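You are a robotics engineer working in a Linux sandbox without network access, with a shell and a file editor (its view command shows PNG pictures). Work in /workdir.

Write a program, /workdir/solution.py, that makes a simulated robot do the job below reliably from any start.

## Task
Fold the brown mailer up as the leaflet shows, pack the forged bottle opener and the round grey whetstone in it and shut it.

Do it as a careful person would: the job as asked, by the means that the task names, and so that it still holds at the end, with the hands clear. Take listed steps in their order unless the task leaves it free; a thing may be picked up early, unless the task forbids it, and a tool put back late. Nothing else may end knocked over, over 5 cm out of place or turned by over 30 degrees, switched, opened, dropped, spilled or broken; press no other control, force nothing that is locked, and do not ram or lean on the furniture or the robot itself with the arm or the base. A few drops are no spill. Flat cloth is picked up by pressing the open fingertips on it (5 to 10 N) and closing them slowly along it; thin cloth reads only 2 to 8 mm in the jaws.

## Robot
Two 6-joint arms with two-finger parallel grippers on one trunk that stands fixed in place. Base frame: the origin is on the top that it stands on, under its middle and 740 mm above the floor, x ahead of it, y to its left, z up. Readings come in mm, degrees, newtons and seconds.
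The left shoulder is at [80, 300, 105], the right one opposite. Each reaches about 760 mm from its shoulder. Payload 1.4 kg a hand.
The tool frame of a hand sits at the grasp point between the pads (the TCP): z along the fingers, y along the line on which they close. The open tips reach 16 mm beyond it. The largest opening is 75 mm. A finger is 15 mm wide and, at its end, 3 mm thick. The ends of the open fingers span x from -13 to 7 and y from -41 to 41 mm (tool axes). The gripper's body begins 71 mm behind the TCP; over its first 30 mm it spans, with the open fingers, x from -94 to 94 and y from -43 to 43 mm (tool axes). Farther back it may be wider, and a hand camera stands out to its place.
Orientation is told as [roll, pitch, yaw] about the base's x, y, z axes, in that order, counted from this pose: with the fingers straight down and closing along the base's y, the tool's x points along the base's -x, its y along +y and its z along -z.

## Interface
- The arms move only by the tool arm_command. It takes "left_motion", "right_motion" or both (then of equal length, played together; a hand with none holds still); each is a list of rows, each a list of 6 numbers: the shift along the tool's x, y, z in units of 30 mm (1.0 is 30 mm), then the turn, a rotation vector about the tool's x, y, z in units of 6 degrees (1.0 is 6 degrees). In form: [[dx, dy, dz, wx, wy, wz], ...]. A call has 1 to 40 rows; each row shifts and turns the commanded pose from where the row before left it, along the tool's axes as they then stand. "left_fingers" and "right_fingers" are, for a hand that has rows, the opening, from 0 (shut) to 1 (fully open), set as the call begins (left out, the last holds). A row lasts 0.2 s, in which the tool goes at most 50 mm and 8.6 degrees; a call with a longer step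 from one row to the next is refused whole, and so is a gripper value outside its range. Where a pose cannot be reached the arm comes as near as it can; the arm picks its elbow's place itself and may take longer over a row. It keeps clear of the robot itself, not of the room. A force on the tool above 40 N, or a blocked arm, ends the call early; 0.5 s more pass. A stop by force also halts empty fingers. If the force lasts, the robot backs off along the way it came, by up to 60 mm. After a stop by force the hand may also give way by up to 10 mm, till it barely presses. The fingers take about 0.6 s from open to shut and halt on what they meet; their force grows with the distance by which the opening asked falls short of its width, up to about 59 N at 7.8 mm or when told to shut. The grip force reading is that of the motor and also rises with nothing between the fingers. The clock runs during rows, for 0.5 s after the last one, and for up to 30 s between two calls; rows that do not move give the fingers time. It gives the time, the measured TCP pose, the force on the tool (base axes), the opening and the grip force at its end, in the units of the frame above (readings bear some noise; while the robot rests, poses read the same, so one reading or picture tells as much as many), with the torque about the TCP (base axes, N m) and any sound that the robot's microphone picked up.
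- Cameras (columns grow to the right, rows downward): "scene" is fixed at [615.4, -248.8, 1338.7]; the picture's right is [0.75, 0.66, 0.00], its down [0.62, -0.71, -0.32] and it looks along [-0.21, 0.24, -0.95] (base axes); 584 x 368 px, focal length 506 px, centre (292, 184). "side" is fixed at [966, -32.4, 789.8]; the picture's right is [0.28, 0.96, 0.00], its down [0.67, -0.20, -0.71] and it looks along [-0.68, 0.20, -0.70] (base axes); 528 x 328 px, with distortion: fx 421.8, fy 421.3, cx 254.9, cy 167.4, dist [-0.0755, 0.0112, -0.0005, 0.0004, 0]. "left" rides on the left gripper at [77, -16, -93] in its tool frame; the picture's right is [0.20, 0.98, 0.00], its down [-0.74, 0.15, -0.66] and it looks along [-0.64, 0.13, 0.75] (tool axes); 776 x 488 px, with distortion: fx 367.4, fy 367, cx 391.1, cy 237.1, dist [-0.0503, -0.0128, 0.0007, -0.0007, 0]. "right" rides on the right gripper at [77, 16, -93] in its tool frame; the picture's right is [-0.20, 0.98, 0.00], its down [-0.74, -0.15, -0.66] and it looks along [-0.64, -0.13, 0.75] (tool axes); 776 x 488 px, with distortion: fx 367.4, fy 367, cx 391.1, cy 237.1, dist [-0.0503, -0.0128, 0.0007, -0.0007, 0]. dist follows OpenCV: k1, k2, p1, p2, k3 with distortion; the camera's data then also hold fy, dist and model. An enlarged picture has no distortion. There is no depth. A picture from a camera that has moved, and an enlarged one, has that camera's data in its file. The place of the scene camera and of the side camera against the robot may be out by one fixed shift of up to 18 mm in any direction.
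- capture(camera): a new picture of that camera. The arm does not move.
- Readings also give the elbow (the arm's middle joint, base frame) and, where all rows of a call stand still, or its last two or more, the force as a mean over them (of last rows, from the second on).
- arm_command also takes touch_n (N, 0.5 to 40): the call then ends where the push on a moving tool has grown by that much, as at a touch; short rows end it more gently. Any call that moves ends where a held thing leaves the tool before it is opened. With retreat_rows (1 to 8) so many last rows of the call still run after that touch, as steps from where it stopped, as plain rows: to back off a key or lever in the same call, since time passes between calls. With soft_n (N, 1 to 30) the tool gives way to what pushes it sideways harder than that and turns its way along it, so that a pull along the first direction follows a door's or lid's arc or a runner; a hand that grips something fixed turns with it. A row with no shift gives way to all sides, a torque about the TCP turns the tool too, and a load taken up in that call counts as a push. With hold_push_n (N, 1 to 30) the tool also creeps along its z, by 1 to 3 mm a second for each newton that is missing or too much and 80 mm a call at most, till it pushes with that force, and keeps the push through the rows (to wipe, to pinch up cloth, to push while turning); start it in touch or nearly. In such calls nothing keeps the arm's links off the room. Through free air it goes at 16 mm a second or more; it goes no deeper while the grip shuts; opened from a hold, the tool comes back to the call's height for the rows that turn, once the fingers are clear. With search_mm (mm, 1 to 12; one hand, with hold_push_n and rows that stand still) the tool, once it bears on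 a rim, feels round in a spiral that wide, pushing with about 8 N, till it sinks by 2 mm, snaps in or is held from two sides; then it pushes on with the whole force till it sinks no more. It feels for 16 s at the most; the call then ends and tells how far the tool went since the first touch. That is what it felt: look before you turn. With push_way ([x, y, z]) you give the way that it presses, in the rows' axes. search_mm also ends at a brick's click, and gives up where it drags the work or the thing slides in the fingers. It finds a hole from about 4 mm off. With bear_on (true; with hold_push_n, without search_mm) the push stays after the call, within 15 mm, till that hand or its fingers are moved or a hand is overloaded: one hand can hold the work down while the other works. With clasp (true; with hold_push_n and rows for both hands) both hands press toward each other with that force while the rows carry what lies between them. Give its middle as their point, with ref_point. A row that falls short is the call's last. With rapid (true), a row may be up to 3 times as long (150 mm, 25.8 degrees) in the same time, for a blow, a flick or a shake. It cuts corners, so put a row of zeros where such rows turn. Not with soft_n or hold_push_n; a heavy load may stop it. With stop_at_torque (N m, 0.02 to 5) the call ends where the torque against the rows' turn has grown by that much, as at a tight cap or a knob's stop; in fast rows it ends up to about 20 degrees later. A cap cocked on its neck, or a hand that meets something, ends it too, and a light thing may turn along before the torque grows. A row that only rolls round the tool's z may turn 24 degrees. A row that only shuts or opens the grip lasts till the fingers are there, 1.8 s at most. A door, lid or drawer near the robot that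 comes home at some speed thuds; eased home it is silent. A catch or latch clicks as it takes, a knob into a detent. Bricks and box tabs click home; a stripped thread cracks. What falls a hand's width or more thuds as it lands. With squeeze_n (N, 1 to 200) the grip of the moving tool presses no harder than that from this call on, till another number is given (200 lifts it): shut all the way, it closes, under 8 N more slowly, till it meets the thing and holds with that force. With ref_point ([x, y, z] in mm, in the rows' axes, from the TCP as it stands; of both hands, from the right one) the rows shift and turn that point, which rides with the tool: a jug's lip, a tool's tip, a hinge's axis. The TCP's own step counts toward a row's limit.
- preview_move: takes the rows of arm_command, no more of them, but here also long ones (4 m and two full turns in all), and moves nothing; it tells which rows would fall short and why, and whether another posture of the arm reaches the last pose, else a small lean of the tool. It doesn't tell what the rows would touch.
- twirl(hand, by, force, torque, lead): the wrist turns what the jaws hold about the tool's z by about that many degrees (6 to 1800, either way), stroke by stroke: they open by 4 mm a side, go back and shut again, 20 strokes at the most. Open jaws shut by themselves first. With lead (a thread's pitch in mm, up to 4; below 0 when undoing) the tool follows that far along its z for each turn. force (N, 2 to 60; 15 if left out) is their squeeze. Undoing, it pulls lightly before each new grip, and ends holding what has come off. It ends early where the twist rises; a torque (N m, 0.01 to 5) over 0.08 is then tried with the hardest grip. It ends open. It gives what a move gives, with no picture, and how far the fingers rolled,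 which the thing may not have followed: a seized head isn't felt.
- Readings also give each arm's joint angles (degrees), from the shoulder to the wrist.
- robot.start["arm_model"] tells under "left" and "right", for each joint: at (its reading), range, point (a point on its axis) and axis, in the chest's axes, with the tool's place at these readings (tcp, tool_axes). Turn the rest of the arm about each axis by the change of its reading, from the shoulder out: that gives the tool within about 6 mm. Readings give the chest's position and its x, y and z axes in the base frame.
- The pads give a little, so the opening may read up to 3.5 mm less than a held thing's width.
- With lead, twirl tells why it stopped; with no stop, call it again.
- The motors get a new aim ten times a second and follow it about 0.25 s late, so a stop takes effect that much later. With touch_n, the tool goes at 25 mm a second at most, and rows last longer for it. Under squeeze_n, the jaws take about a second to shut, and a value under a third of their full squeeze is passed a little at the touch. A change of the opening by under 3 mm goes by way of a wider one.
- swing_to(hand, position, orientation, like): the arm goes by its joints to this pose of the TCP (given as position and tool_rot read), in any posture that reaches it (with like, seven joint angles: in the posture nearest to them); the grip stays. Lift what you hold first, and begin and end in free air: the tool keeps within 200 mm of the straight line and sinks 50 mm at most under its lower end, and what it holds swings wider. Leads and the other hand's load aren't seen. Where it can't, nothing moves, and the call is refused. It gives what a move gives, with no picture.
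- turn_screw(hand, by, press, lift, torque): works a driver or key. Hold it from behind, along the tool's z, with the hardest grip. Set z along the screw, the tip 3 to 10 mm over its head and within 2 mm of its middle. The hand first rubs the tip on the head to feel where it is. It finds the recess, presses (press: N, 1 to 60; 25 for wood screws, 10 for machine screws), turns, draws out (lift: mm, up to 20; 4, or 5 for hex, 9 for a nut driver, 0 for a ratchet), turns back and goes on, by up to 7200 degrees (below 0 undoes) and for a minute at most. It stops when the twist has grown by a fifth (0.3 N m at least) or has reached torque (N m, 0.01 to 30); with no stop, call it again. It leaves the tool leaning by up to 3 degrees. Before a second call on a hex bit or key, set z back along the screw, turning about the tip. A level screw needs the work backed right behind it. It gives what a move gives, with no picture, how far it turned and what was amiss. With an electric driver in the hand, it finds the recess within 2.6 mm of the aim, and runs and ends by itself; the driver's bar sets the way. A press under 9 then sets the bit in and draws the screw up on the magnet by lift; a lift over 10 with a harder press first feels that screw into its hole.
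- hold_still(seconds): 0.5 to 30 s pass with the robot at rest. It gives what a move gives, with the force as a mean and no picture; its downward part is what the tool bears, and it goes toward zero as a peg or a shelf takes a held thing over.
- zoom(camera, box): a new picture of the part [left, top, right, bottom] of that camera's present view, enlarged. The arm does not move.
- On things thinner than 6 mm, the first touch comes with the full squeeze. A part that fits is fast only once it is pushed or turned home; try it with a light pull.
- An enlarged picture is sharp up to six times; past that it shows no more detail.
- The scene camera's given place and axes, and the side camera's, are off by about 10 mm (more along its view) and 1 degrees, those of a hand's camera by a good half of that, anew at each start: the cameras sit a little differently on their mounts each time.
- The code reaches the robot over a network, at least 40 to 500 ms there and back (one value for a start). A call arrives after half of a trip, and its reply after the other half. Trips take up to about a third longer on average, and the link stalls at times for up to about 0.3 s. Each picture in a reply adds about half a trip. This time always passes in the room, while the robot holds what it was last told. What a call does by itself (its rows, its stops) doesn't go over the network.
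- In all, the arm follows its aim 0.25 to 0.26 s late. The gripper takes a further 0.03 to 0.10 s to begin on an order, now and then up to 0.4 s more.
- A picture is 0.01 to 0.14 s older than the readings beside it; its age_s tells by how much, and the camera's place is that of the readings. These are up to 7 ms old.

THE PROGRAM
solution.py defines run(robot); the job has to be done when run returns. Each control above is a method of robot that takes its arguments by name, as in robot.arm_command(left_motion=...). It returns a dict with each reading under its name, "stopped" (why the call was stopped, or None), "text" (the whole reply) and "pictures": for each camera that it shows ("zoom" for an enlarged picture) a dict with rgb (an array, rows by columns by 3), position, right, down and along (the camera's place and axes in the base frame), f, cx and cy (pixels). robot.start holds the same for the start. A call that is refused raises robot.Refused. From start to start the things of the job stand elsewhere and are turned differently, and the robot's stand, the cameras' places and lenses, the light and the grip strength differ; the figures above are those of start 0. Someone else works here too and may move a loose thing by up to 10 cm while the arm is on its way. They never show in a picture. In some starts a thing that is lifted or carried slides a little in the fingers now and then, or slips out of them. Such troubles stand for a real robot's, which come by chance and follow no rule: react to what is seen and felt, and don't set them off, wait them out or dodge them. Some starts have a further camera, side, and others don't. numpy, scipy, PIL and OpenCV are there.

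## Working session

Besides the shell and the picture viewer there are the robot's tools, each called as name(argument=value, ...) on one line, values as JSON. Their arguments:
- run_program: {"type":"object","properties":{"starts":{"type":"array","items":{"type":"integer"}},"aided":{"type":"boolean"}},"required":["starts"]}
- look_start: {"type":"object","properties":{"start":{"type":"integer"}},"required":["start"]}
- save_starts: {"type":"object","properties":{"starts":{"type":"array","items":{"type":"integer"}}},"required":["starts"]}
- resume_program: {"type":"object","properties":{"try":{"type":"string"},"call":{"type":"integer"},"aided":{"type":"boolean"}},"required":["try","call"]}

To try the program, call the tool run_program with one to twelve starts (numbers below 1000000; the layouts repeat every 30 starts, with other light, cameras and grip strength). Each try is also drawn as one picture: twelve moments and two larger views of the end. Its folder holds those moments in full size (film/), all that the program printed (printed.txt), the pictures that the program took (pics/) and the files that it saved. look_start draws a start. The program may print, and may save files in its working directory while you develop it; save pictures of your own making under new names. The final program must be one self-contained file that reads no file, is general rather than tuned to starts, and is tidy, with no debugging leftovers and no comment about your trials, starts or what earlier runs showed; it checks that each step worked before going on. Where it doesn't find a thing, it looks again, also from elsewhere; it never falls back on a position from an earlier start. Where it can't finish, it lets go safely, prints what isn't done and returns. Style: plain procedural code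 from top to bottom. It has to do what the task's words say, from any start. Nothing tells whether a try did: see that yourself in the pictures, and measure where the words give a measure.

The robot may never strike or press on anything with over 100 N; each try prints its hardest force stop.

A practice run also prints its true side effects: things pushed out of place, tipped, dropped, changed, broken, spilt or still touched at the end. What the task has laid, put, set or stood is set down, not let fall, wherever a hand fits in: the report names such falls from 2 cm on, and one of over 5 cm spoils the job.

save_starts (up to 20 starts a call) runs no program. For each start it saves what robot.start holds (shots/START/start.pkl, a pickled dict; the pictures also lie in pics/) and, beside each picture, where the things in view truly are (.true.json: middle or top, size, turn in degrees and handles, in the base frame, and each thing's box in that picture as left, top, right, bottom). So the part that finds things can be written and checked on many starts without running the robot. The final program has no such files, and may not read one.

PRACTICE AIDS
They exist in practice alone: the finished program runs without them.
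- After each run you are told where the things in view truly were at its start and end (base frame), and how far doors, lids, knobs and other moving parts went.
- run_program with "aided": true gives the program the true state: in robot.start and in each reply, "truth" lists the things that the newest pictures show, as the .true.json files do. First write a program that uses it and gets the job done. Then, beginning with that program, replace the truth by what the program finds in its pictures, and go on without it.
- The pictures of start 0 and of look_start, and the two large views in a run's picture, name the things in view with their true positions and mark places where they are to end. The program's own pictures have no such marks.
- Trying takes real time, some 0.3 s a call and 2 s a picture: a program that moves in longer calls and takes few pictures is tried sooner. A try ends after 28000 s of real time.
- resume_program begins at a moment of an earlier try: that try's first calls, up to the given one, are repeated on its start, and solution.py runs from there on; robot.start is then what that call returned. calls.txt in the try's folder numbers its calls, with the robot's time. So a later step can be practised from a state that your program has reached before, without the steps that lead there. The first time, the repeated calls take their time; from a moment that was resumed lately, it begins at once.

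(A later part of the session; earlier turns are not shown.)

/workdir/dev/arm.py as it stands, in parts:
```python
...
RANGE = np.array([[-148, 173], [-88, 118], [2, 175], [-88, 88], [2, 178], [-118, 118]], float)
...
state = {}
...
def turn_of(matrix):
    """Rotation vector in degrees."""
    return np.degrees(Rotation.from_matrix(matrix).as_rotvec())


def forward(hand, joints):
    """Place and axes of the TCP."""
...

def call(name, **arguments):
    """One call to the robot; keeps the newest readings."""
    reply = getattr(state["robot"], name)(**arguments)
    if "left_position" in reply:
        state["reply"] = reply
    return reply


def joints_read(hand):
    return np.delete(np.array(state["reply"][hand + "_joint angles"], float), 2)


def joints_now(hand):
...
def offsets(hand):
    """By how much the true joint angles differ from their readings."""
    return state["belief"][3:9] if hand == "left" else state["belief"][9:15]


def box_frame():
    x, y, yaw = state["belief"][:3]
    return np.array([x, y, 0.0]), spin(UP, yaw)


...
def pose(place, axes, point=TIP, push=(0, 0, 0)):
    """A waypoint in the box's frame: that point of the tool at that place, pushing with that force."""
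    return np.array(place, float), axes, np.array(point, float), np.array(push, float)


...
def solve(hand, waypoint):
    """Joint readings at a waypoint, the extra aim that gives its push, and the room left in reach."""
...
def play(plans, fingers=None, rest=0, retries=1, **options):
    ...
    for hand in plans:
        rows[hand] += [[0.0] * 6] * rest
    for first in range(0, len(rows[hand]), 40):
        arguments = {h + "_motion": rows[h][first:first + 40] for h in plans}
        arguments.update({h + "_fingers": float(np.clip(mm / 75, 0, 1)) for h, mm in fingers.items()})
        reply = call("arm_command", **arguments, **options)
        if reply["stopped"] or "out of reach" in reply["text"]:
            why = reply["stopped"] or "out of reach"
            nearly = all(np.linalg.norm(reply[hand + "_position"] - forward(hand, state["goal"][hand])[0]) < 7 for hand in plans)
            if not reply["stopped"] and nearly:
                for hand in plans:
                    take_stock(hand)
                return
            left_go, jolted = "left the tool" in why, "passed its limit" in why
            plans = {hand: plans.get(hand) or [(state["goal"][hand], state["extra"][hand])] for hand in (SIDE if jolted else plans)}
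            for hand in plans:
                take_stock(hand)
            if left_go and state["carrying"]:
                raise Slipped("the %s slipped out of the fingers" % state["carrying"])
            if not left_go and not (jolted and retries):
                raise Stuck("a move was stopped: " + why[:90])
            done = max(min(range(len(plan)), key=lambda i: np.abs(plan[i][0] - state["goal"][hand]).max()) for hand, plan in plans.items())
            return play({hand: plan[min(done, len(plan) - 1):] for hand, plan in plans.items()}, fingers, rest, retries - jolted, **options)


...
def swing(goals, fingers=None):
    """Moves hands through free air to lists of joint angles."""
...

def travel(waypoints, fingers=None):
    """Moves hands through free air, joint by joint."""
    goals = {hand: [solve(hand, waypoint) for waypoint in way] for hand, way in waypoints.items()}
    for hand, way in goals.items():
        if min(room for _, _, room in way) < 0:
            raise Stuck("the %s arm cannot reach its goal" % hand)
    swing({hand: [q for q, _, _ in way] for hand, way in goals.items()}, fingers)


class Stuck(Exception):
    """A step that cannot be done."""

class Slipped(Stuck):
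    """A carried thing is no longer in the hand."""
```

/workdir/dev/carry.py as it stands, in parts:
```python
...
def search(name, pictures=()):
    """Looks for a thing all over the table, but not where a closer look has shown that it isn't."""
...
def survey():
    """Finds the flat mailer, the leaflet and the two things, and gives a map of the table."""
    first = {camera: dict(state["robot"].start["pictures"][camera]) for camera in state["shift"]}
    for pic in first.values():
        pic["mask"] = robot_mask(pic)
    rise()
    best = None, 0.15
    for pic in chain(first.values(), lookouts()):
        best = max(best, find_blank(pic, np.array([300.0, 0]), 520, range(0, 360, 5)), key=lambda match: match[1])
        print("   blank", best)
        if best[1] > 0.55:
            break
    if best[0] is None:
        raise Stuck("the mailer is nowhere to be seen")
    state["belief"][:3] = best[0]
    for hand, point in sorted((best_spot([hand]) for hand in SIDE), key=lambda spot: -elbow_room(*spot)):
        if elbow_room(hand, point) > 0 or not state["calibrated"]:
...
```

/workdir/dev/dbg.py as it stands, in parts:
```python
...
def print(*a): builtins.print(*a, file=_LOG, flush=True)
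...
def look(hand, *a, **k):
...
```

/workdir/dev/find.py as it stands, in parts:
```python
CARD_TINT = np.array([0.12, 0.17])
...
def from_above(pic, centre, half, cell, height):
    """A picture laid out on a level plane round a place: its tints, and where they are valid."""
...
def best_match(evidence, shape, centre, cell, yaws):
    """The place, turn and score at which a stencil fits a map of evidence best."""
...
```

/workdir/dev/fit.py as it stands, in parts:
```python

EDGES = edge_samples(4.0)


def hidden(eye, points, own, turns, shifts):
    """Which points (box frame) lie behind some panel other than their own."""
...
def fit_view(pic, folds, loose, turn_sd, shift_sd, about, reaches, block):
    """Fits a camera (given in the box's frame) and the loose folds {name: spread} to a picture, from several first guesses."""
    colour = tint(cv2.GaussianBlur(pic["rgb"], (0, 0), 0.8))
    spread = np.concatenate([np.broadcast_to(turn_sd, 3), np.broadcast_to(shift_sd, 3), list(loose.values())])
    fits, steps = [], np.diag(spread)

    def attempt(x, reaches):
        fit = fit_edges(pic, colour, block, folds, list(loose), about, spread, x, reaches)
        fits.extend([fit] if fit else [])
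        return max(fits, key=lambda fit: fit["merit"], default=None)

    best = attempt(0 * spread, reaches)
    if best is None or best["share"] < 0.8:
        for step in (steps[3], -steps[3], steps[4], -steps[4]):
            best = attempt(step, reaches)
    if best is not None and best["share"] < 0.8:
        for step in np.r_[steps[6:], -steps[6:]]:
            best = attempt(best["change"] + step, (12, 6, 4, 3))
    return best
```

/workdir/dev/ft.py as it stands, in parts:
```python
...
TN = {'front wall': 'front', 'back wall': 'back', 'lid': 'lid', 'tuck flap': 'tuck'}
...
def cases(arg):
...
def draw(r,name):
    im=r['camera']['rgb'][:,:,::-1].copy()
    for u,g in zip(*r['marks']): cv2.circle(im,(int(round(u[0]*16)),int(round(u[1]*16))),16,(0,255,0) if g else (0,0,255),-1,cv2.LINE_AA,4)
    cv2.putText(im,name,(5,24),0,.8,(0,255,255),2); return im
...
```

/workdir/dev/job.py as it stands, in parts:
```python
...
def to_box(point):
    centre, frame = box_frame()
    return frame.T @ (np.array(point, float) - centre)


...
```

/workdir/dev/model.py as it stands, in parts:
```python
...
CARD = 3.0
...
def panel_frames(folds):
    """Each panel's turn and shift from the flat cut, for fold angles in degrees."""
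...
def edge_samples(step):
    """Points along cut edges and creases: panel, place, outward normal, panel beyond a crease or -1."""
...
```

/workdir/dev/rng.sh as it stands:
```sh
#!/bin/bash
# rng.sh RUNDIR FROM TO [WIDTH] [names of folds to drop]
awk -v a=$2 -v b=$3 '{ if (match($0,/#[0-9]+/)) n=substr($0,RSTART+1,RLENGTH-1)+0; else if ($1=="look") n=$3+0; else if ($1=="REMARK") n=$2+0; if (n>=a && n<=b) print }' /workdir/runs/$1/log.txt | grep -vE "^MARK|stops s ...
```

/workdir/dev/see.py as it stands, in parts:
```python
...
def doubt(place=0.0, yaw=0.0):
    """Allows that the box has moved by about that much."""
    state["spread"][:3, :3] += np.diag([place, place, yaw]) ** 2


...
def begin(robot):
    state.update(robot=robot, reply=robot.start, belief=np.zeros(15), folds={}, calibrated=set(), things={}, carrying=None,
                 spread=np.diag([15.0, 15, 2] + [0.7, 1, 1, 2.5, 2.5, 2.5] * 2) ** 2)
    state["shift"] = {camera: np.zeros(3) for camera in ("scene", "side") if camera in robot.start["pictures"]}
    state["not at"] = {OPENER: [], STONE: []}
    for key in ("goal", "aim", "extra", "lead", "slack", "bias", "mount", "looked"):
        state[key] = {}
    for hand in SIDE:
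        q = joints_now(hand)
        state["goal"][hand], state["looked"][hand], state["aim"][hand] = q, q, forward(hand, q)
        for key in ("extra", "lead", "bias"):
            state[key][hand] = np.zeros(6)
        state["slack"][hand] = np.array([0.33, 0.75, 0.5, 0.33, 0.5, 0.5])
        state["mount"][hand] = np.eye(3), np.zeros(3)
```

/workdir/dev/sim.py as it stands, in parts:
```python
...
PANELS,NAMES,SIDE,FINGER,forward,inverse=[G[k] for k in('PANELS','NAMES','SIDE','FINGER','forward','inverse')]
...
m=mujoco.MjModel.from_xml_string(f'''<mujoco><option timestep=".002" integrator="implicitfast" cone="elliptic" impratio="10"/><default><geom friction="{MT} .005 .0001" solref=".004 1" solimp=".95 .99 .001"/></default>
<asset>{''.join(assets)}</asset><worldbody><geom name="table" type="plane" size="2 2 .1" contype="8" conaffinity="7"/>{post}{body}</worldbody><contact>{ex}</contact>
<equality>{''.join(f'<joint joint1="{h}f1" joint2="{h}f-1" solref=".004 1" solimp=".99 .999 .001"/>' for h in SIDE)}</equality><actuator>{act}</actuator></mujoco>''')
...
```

```bash
cd /workdir; mkdir -p bak/061; cp dev/*.py bak/061/; cat dev/e24.py dev/e28.py dev/e31.py; cat dev/ft.py | head -50; grep -h -o "REMARK.*click[^']*" runs/061_*/log.txt | cut -c1-120 | head -20; ls runs/061_start21/pics | tail -8; dev/rng.sh 061_start2 175 266 150 'zz' | grep -vE "^pinch|^roll|^back|^shut" | head -60
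```

```text
def trial():
    if 'SIM' in globals():
        state['belief'][:3]=SIM.box()[0]; state['folds']=SIM.folds(); travel({HAND[s]:[porch(s)] for s in HAND})
    close_sides()
def trial():
    if 'SIM' in globals():
        state['belief'][:3]=SIM.box()[0]; state['folds']=SIM.folds(); travel({HAND[s]:[porch(s)] for s in HAND})
    else:
        withdraw(-1,[-20,0,25],end=False)
    shut_lid(1)
def trial():
    state['belief'][:3]=SIM.box()[0]; state['folds']=SIM.folds(); travel({HAND[s]:[porch(s)] for s in HAND})
    o,w=eval(os.environ['T']); SIM.put('opener',*o); SIM.put('stone',*w); state['leaflet']=np.array([9e3,0,0])
    state['things']={n:SIM.thing(n)[0] for n in JAWS}
    pack_things(); say('done'); print([(to_box([*SIM.thing(n)[0][:2],SIM.thing(n)[1]]),wrapped(SIM.thing(n)[0][2]+90)) for n in JAWS])
"""ft.py RUN[:CALL,CALL] ...: refits the hand pictures of runs from true box and folds, with perturbed priors"""
import sys,json,pickle,glob,os,time
old=os.environ.get('OLD')
exec(''.join(open(f'/workdir/dev/{p}.py').read() for p in (['model_old','fit_old'] if old else ['model','fit'])+['arm','see']))
np.set_printoptions(precision=1,suppress=True,linewidth=200)
TN = {'front wall': 'front', 'back wall': 'back', 'lid': 'lid', 'tuck flap': 'tuck'}
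for _s, _t in (('right', '+'), ('left', '-')):
    for _a, _b in (('outer wall', 'outer'), ('wall top', 'top'), ('inner wall', 'inner'), ('front ear', 'front ear'), ('back ear', 'back ear'), ('lid wing', 'wing')): TN[_s + ' ' + _a] = _b + _t
def cases(arg):
    r,_,cs=arg.partition(':')
    for d in sorted(glob.glob(f'/workdir/runs/{int(r):03d}_*' if r.isdigit() else '/workdir/runs/'+r)):
        L=pickle.load(open(d+'/log.pkl','rb')); C=[i for i,l in enumerate(L) if l[1]=='capture']; P=sorted(glob.glob(d+'/pics/*.png'))[-len(C):]
        for i,f in zip(C,P):
            h=f.split('_')[-1][:-4]
            if h not in SIDE or (cs and str(L[i][0]) not in cs.split(',')): continue
            T={}
            for l in L[::-1][:len(L)-i-1]+L[:i+1]:
                for t in l[2].get('truth') or []: T[t['name'].replace('brown mailer ','')]=t
            p=json.load(open(f[:-4]+'.json')); p['rgb']=cv2.imread(f)[:,:,::-1].copy()
            yield os.path.basename(d)[:3]+':%d'%L[i][0],h,p,L[i][3],T
def draw(r,name):
    im=r['camera']['rgb'][:,:,::-1].copy()
    for u,g in zip(*r['marks']): cv2.circle(im,(int(round(u[0]*16)),int(round(u[1]*16))),16,(0,255,0) if g else (0,0,255),-1,cv2.LINE_AA,4)
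    cv2.putText(im,name,(5,24),0,.8,(0,255,255),2); return im
if __name__=='__main__':
    ims=[]; rng=np.random.default_rng(0); K=float(os.environ.get('K',1)); RE=eval(os.environ.get('RE','(24,12,6,4,3)'))
    for arg in sys.argv[1:]:
        for name,h,p,S,T in cases(arg):
            state.clear(); state.update(S); call=lambda *a,**k:{'pictures':{h:p}}
            b=T['brown mailer']; bel=state['belief'][:3].copy(); state['belief'][:3]=[*b['centre'][:2],b['yaw']]
            F={**state['folds'],**{TN[k]:t['now'] for k,t in T.items() if k in TN}}
            pic=tool_view(h); tip,axes=hand_pose(h); blk=finger_mask(pic,width(h)); cam=moved(pic,axes,tip-axes@TIP,np.zeros(3)); t=time.time()
            r=fit_view(cam,F,{},1.5,5,tip,RE,blk); t=time.time()-t
            if r is None: print(name,'none'); continue
            E=[];G=[]
            for k in range(8):
                tu,sh=rng.normal(0,1*K,3),rng.normal(0,3*K,3); lo={n:5 for n in('front','back')}
                q=fit_view(moved(r['camera'],Rotation.from_rotvec(np.radians(tu)).as_matrix(),sh,tip),{**F,**{n:F[n]+rng.normal(0,3*K) for n in lo}},lo,2.5*K,7*K,tip,RE,blk)
                if q: E.append(np.r_[q['change'][3:6]+sh,[q['folds'][n]-F[n] for n in lo]]); G.append(q['share'])
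            E=np.array(E); print(name,h[0],'good %d %.2f'%(r['good'],r['share']),'chg',r['change'],'| rms',np.sqrt((E**2).mean(0)),'bad',(np.abs(E[:,:3]).max(1)>2).sum(),'%.2fs'%t)
            ims.append(draw(r,name))
    c=2 if len(ims)<=4 else 3; ims+=[ims[0]*0]*(-len(ims)%c); im=np.vstack([np.hstack(ims[i:i+c]) for i in range(0,len(ims),c)]); k=1552/im.shape[1]
    cv2.imwrite('/workdir/tmp/s.png',cv2.resize(im,None,fx=k,fy=k,interpolation=cv2.INTER_AREA))
REMARK 210 ['heard: click, click
REMARK 248 ['heard: click, click
REMARK 222 ['heard: click, click
REMARK 260 ['heard: click, click
REMARK 211 ['heard: click, click
REMARK 250 ['heard: click, click
REMARK 220 ['heard: click, click
REMARK 258 ['heard: click, click
REMARK 196 ['heard: click, click
REMARK 234 ['heard: click, click
449_right.json
449_right.png
452_left.json
452_left.png
453_right.json
453_right.png
463_left.json
463_left.png
DONE turn_ears_in #175 | [260 0 -91] be+=85 fe+=79 be-=82 fe-=82
 look left 177 636 0.77 [249.7 0.8 -90.7] front=69(0)
holding #180 L [-40 -63 28] w2 off [-2 -4 -5] | [256 -1 -91] be+=85 fe+=79 back=74 front=78 be-=82 fe-=82
 look right 183 688 0.78 [249.4 32.4 -90.5] back=74(0)
shifted #183 R [249 10 78] w24 off [2 1 -1] L [-41 -61 30] w2 off [-2 -1 -3] | [258 32 -91] 3.0 1 fe+=79 back=74 front=76 be-=82 fe-=82
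tipped #184 L [-59 -59 54] w2 off [-3 1 0] | [261 43 -90] 45.0 23 fe+=79 back=74 front=77 top-=3 be-=82 outer-=18 fe-=82
lowered #186 R [154 -5 17] w24 off [1 0 -2] L [-44 -68 23] w2 off [-6 -8 -9] | [256 34 -90] inner+=6 top+=7 outer+=40 be+=85 fe+=79 back=73 front=78 b
raised #187 R [125 -2 47] w24 off [1 2 1] | [256 34 -90] outer+=75 be+=85 fe+=85 back=73 front=78 be-=82 outer-=6 fe-=82
over #189 R [91 0 55] w60 off [5 2 5] L [-43 -59 26] w2 off [-5 -7 -8] | [257 35 -90] inner+=24 top+=68 outer+=90 be+=99 fe+=90 back=73 front=92 be-=8
caught #190 R [84 1 57] w48 off [1 3 6] L [-43 -59 26] w2 off [-5 -7 -7] | [257 35 -90] inner+=22 top+=71 outer+=90 be+=100 fe+=90 back=74 front=93 be
 look left 196 379 0.48 [250.1 37.1 -91. ] front=83(1) back=75(1) front ear-=80(1) back ear-=83(1)
 look left 198 253 0.39 [250.9 36.8 -90.9] front=82(1) back=75(1) front ear-=80(1) back ear-=83(1)
landed #199 L [-102 0 54] w48 off [-2 -3 0] | [258 39 -90] inner+=23 top+=71 outer+=90 be+=101 fe+=90 be-=82 outer-=4 fe-=81
pressed #200 L [-101 -4 49] w35 off [-3 -6 -2] | [258 39 -90] inner+=21 top+=75 outer+=90 be+=89 fe+=89 be-=82 outer-=4 fe-=85
pressed #201 L [-101 -4 46] w25 off [-5 -4 -1] | [258 39 -90] inner+=21 top+=75 outer+=90 be+=90 fe+=90 be-=86 outer-=4 fe-=89
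 REMARK 210 ['heard: click, click']
opened #211 R [97 2 53] w26 off [0 1 1] | [257 40 -91] inner+=95 top+=84 outer+=90 be+=89 fe+=89 be-=88 outer-=4 fe-=93
home #214 R [92 -7 62] w0 off [-1 -2 0] | [257 40 -91] inner+=89 top+=91 outer+=90 be+=89 fe+=89 be-=88 outer-=4 fe-=93
 look right 217 584 0.69 [249.5 44.4 -90.7] front=87(0) back=87(0)
side #217 | [257 40 -91] inner+=89 top+=90 outer+=90 be+=89 fe+=89 be-=82 outer-=4 fe-=82
 look right 219 450 0.72 [247.2 42.4 -90.2] front=89(0)
holding #222 R [39 -53 32] w2 off [1 0 -2] | [258 40 -91] inner+=89 top+=90 outer+=90 be+=89 fe+=89 back=87 front=88 outer-=4 fe-=82
 look left 225 499 0.60 [248. -30.6 -91.6] back=87(1)
shifted #225 L [-254 -1 82] w24 off [0 1 -2] R [37 -52 33] w2 off [0 1 0] | [259 -28 -91] inner+=89 top+=90 outer+=90 be+=89 fe+=89 back=87 front=88 f
tipped #226 R [57 -52 55] w2 off [1 1 0] | [259 -41 -92] 40.0 23 inner+=89 top+=90 outer+=90 be+=89 fe+=89 back=87 front=88 fe-=82
lowered #228 L [-154 -6 20] w24 off [0 -1 1] R [41 -57 28] w2 off [3 -4 -5] | [259 -32 -93] inner+=89 top+=90 outer+=90 be+=89 fe+=89 back=87 front=88
raised #229 L [-123 -5 48] w24 off [1 0 2] | [259 -32 -93] inner+=89 top+=90 outer+=90 be+=89 fe+=89 front=88 be-=88 outer-=78 fe-=88
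over #231 L [-90 -3 51] w60 off [-4 -1 1] R [39 -53 30] w2 off [1 -2 -4] | [260 -34 -93] inner+=89 top+=90 outer+=90 be+=89 fe+=90 front=91 inner-=9 t
caught #232 L [-84 -4 49] w48 off [-1 -1 -2] R [39 -53 30] w2 off [1 -2 -3] | [260 -34 -93] inner+=89 top+=90 outer+=90 be+=89 fe+=90 front=91 inner-=
 look right 238 437 0.60 [244.5 -38.1 -92.5] 
 REMARK 248 ['heard: click, click']
opened #249 L [-97 -3 51] w26 off [-1 -1 0] | [252 -39 -92] inner+=89 top+=91 outer+=90 be+=90 fe+=90 inner-=98 top-=83 be-=89 outer-=90 fe-=90
home #252 L [-93 -9 63] w0 off [0 -4 1] | [252 -39 -92] inner+=89 top+=91 outer+=90 be+=90 fe+=90 inner-=90 top-=91 be-=90 outer-=90 fe-=90
 look left 255 508 0.64 [241.4 -42.4 -92.1] front=89(0) back=86(0)
side #255 | [252 -39 -92] inner+=89 top+=90 outer+=90 be+=89 fe+=89 inner-=90 top-=90 be-=89 outer-=90 fe-=89
DONE close_sides #255 | [252 -39 -92] inner+=89 top+=90 outer+=90 be+=89 fe+=89 inner-=90 top-=90 be-=89 outer-=90 fe-=89
 look left 257 424 0.74 [238.7 -40. -92.2] front=90(0)
holding #260 L [-40 -54 31] w2 off [-2 -2 -2] | [251 -39 -92] inner+=89 top+=90 outer+=90 be+=89 back=86 front=89 inner-=90 top-=90 be-=89 outer-=90 f
DONE centre_tray #266 | [249 9 -92] inner+=89 top+=90 outer+=90 be+=89 fe+=89 inner-=90 top-=90 be-=89 outer-=90 fe-=89
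 grasp bottle opener ('left', 8, 0, 25, 0)
 near [484. 410. 190.] 0.61699456 [490. 410. -165.7]
```

```bash
cd /workdir; cat > tmp/ed.py <<'E'
import re
def sub(f,a,b,n=1):
    s=open('/workdir/dev/'+f).read(); assert s.count(a)>=1,(f,a); assert n!=1 or s.count(a)==1,(f,a,s.count(a)); open('/workdir/dev/'+f,'w').write(s.replace(a,b))
def func(f,name,new):
    s=open('/workdir/dev/'+f).read(); m=re.search(r'^def %s\(.*?(?=^\S|\Z)'%name,s[:],re.S|re.M) if 0 else None
    i=s.index('\ndef %s('%name)+1; m=re.compile(r'^[^\s]',re.M).search(s,i+1); j=m.start() if m else len(s)
    open('/workdir/dev/'+f,'w').write((s[:i]+(new.strip('\n')+'\n\n\n' if new.strip() else '')+s[j:]).rstrip('\n')+'\n')
E
cat > tmp/b.py <<'E'
exec(open('/workdir/tmp/ed.py').read())
func('arm.py','call','''
def call(name, **arguments):
    """One call to the robot; keeps the newest readings and counts the clicks that it hears."""
    try:
        reply = getattr(state["robot"], name)(**arguments)
    except state["robot"].Refused as refusal:
        raise Stuck("a call was refused: %s" % refusal)
    if "left_position" in reply:
        state["reply"] = reply
        state["clicks"] += reply["text"].count("click")
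    return reply
''')
func('arm.py','trace','''
def within_range(hand, waypoint, extra):
    """Joint readings for a waypoint. At the end of a joint's range the point stays in place and the tool turns."""
    q, _, room = solve(hand, waypoint)
    low, high = RANGE[:, 0] + 1 - extra, RANGE[:, 1] - 1 - extra
    if room < -25:
        raise Stuck("the %s arm cannot reach that far" % hand)
    if np.all((low < q) & (q < high)):
        return q
    place, axes = forward(hand, q)

    def miss(x):
        p, r = forward(hand, x)
        return np.r_[p - place + (r - axes) @ waypoint[2], turn_of(r @ axes.T) / 2]

    print("   RANGE", hand, q)
    return least_squares(miss, np.clip(q, low + 0.1, high - 0.1), bounds=(low, high), xtol=1e-4).x


def trace(hand, waypoints, step, turn):
    """Joint goals and extra aims, one for each row, along straight lines through the waypoints."""
    p, r = forward(hand, state["goal"][hand] + offsets(hand))
    centre, frame = box_frame()
    p, r, had, out = frame.T @ (p - centre), frame.T @ r, state["extra"][hand], []
    for place, axes, point, push in waypoints:
        start, rotation = p + r @ point, turn_of(axes @ r.T)
        extra = solve(hand, (place, axes, point, push))[1]
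        count = int(np.ceil(max(np.linalg.norm(place - start) / step, np.linalg.norm(rotation) / turn,
                                np.abs(extra - had).max() / 2.5, 1)))
        for t in np.arange(1, count + 1) / count:
            between = pose(start + t * (place - start), Rotation.from_rotvec(np.radians(rotation * t)).as_matrix() @ r, point)
            out.append((within_range(hand, between, had + t * (extra - had)), had + t * (extra - had)))
        p, r, had = place - axes @ point, axes, extra
    return out
''')
func('arm.py','travel','''
def travel(waypoints, fingers=None):
    """Moves hands through free air, joint by joint."""
    swing({hand: [within_range(hand, waypoint, 0) for waypoint in way] for hand, way in waypoints.items()}, fingers)
''')
sub('arm.py','[0]) < 7 for','[0]) < 14 for')
sub('arm.py','''            if left_go and state["carrying"]:
                raise Slipped("the %s slipped out of the fingers" % state["carrying"])''','''            if left_go and state["carrying"]:
                raise Stuck("the %s slipped out of the fingers" % state["carrying"][0])''')
sub('arm.py','''


class Slipped(Stuck):
    """A carried thing is no longer in the hand."""''','')
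sub('see.py','carrying=None,','carrying=None, clicks=0,')
# stencil of any fold state
func('find.py','find_blank','''
def find_mailer(pic, centre, reach, yaws):
    """The mailer's place and turn near a place, from its colour against the table, and how well it fits."""
    cell, half = 5.0, 300
    card, eye = np.zeros((int(2 * half / cell) + 1,) * 2, np.uint8), to_box(pic["position"])
    for name, turn, shift in zip(NAMES, *panel_frames(state["folds"])):
        corners = np.array([(x, y, CARD) for x, y in PANELS[name][3]]) @ turn.T + shift
        shadow = eye[:2] + (corners[:, :2] - eye[:2]) * (eye[2] - CARD) / (eye[2] - corners[:, 2:])
        cv2.fillConvexPoly(card, np.round((shadow + half) / cell).astype(np.int32), 1)
    shape = card * np.where(cv2.erode(card, np.ones((13, 13))), 0.3, 1.0) - (cv2.dilate(card, np.ones((13, 13))) - card)
    colour, valid = from_above(pic, centre, half + reach, cell, CARD)
    if valid.sum() < 300:
        return None, 0.0
    bright = valid & (colour[..., 0] > np.percentile(colour[valid, 0], 85) - 0.45)
    counts = np.histogram2d(*colour[bright, 1:].T, bins=100, range=[[-0.3, 0.7]] * 2)[0]
    counts, (da, db) = cv2.GaussianBlur(counts, (0, 0), 2), np.round(CARD_TINT * 100).astype(int)
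    pairs = counts[:-da, :-db] * counts[da:, db:]
    brown = np.array(np.unravel_index(pairs.argmax(), pairs.shape)) / 100 - 0.295 + CARD_TINT
    like = np.clip(3 - np.linalg.norm(colour[..., 1:] - brown, axis=-1) / 0.036, -1, 1)
    like[colour[..., 0] < np.median(colour[bright, 0]) - 0.8] = -0.3
    return best_match(like * valid, shape.astype(np.float32), np.array(centre, float), cell, yaws)
''')
for f in('job.py','carry.py','sim.py'): sub(f,'find_blank','find_mailer',0)
E
python3 tmp/b.py; ls shots | head -40 | tr '\n' ' '; ls shots/2 shots/2/pics; cat dev/vt.py
```

```text
0 10 12 13 14 15 16 17 18 19 2 20 21 22 23 24 25 26 27 28 3 30 31 35 4 41 6 7 8 9 shots/2:
pics
start.pkl

shots/2/pics:
000_left.json
000_left.png
000_left.true.json
000_right.json
000_right.png
000_right.true.json
000_scene.json
000_scene.png
000_scene.true.json
000_side.json
000_side.png
000_side.true.json
import sys,json,re,pickle,glob,os,time
exec(open('/workdir/dev/model.py').read()+open('/workdir/dev/fit.py').read())
np.set_printoptions(precision=1,suppress=True,linewidth=200)
def load(f):
    p=json.load(open(f.replace('.png','.json')))
    for k in ('position','right','down','along','dist'):
        if k in p: p[k]=np.array(p[k],float)
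    p['rgb']=cv2.imread(f)[:,:,::-1].copy(); return p
def tobox(p,c,yaw):
    B=spin((0,0,1),-yaw); return moved(p,B,-B@np.array([c[0],c[1],0.]),np.zeros(3))
def draw(r):
    im=r['camera']['rgb'][:,:,::-1].copy()
    for u,g in zip(*r['marks']): cv2.circle(im,(int(round(u[0]*16)),int(round(u[1]*16))),20,(0,255,0) if g else (0,0,255),-1,cv2.LINE_AA,4)
    return im
def tile(ims,cols,w,out='/workdir/tmp/s.png'):
    ims=[cv2.resize(i,(w,int(w*0.63)),interpolation=cv2.INTER_AREA) for i in ims]
    while len(ims)%cols: ims.append(ims[0]*0)
    cv2.imwrite(out,np.vstack([np.hstack(ims[i:i+cols]) for i in range(0,len(ims),cols)]))
def campose(p,h):
    M=np.stack([p['right'],p['down'],p['along']],1)
    s=1 if h=='left' else -1
    K=np.array([[0.2*s,0.98,0],[-0.74,0.15*s,-0.66],[-0.64,0.13*s,0.75]]).T
    u,_,v=np.linalg.svd(M@K.T); R=u@v
    return p['position']-R@np.array([77,-16*s,-93]),R
```

```bash
cd /workdir; ls runs/061_start21/pics | sed 's/^[0-9]*_//' | sort | uniq -c; cat > tmp/b.py <<'E'
exec(open('/workdir/tmp/ed.py').read())
sub('fit.py','''    if best is not None and best["share"] < 0.8:
        for step in np.r_[steps[6:], -steps[6:]]:
            best = attempt(best["change"] + step, (12, 6, 4, 3))
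''','''    for i in range(6, len(spread) if best else 0):
        if spread[i] >= UNSURE:
            for angle in np.arange(-3, 1.1, 0.5) * spread[i]:
                best = attempt(np.where(steps[i], angle, best["change"]), (12, 6, 4, 3))
        elif best["share"] < 0.8:
            for step in (steps[i], -steps[i]):
                best = attempt(best["change"] + step, (12, 6, 4, 3))
''')
sub('fit.py','''EDGES = edge_samples(4.0)
''','''EDGES = edge_samples(4.0)
# A fold with this spread is sought at all angles, from well beyond the expected one back to flat.
UNSURE = 25
''')
E
python3 tmp/b.py; cat > dev/rl.py <<'E'
"""rl.py RUN:CALL,CALL 'loose dict' ['fold overrides']: replays looks"""
import sys; exec(open('/workdir/dev/ft.py').read().split("if __name__")[0].replace("L[i][3],T","(L[i-1][3],L[i][3]),T"))
def replay(arg,loose,over={},ims=None,**k):
    global call
    for name,h,p,(S0,S1),T in cases(arg):
        import copy; state.clear(); state.update(copy.deepcopy(S0)); state['folds']={**S1['folds'],**over}; call=lambda *a,**k:{'pictures':{h:p}}
        doubt(2,1); t=time.time(); f=look(h,loose,**k); F={TN[k]:t['now'] for k,t in T.items() if k in TN}
        print(arg.split(':')[0][4:],name[4:],h[0],'none' if f is None else '%d %.2f '%(f['good'],f['share'])+' '.join('%s=%.0f(%.0f)/%.0f[%d/%d]'%(n,f['folds'][n],s,F[n],f['hits'][NAMES.index(n)],f['seen'][NAMES.index(n)]) for n,s in zip(loose,f['sd'][6:])),'%.1fs'%(time.time()-t))
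        if f and ims is not None: ims.append(draw(f,name))
def sheet(ims):
    c=2 if len(ims)<=4 else 3; ims+=[ims[0]*0]*(-len(ims)%c); im=np.vstack([np.hstack(ims[i:i+c]) for i in range(0,len(ims),c)]); k=min(1400/im.shape[1],1)
    cv2.imwrite('/workdir/tmp/s.png',cv2.resize(im,None,fx=k,fy=k,interpolation=cv2.INTER_AREA))
E
cat > tmp/a.py <<'E'
exec(open('/workdir/dev/rl.py').read())
I=[]
for a in('061_start21:403,406,407','061_start27:401,404,405','061_start2:391,394,395','061_start28:377,380,381'): replay(a,{'back':3,'lid':4,'tuck':25},{'tuck':68},I)
sheet(I[-6:])
E
python3 tmp/a.py
```

```text
     36 left.json
     36 left.png
     42 right.json
     42 right.png
      8 scene.json
      8 scene.png
      2 side.json
      2 side.png
start21 403 r none 1.1s
start21 406 l 564 0.73 back=90(1)/91[65/75] lid=5(1)/6[91/101] tuck=42(1)/39[113/148] 1.4s
start21 407 r 219 0.59 back=92(1)/91[2/2] lid=7(1)/6[49/78] tuck=68(1)/39[36/105] 1.4s
start27 401 r none 1.4s
start27 404 l none 1.3s
start27 405 r none 1.1s
start2 391 r 430 0.76 back=91(1)/90[29/41] lid=0(1)/3[23/34] tuck=69(1)/69[113/125] 1.0s
start2 394 l 500 0.59 back=92(1)/90[46/66] lid=-1(2)/3[66/87] tuck=65(1)/69[83/123] 1.0s
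start2 395 r 350 0.70 back=93(1)/90[9/23] lid=-1(1)/3[8/27] tuck=71(1)/69[83/94] 0.9s
start28 377 r 256 0.62 back=93(1)/91[1/11] lid=2(2)/3[18/32] tuck=68(1)/68[80/117] 0.9s
start28 380 l 478 0.56 back=91(1)/91[48/68] lid=-0(1)/3[62/86] tuck=68(1)/68[85/122] 1.0s
start28 381 r 284 0.62 back=95(1)/91[8/25] lid=-2(1)/3[7/27] tuck=65(1)/68[49/65] 0.9s
```

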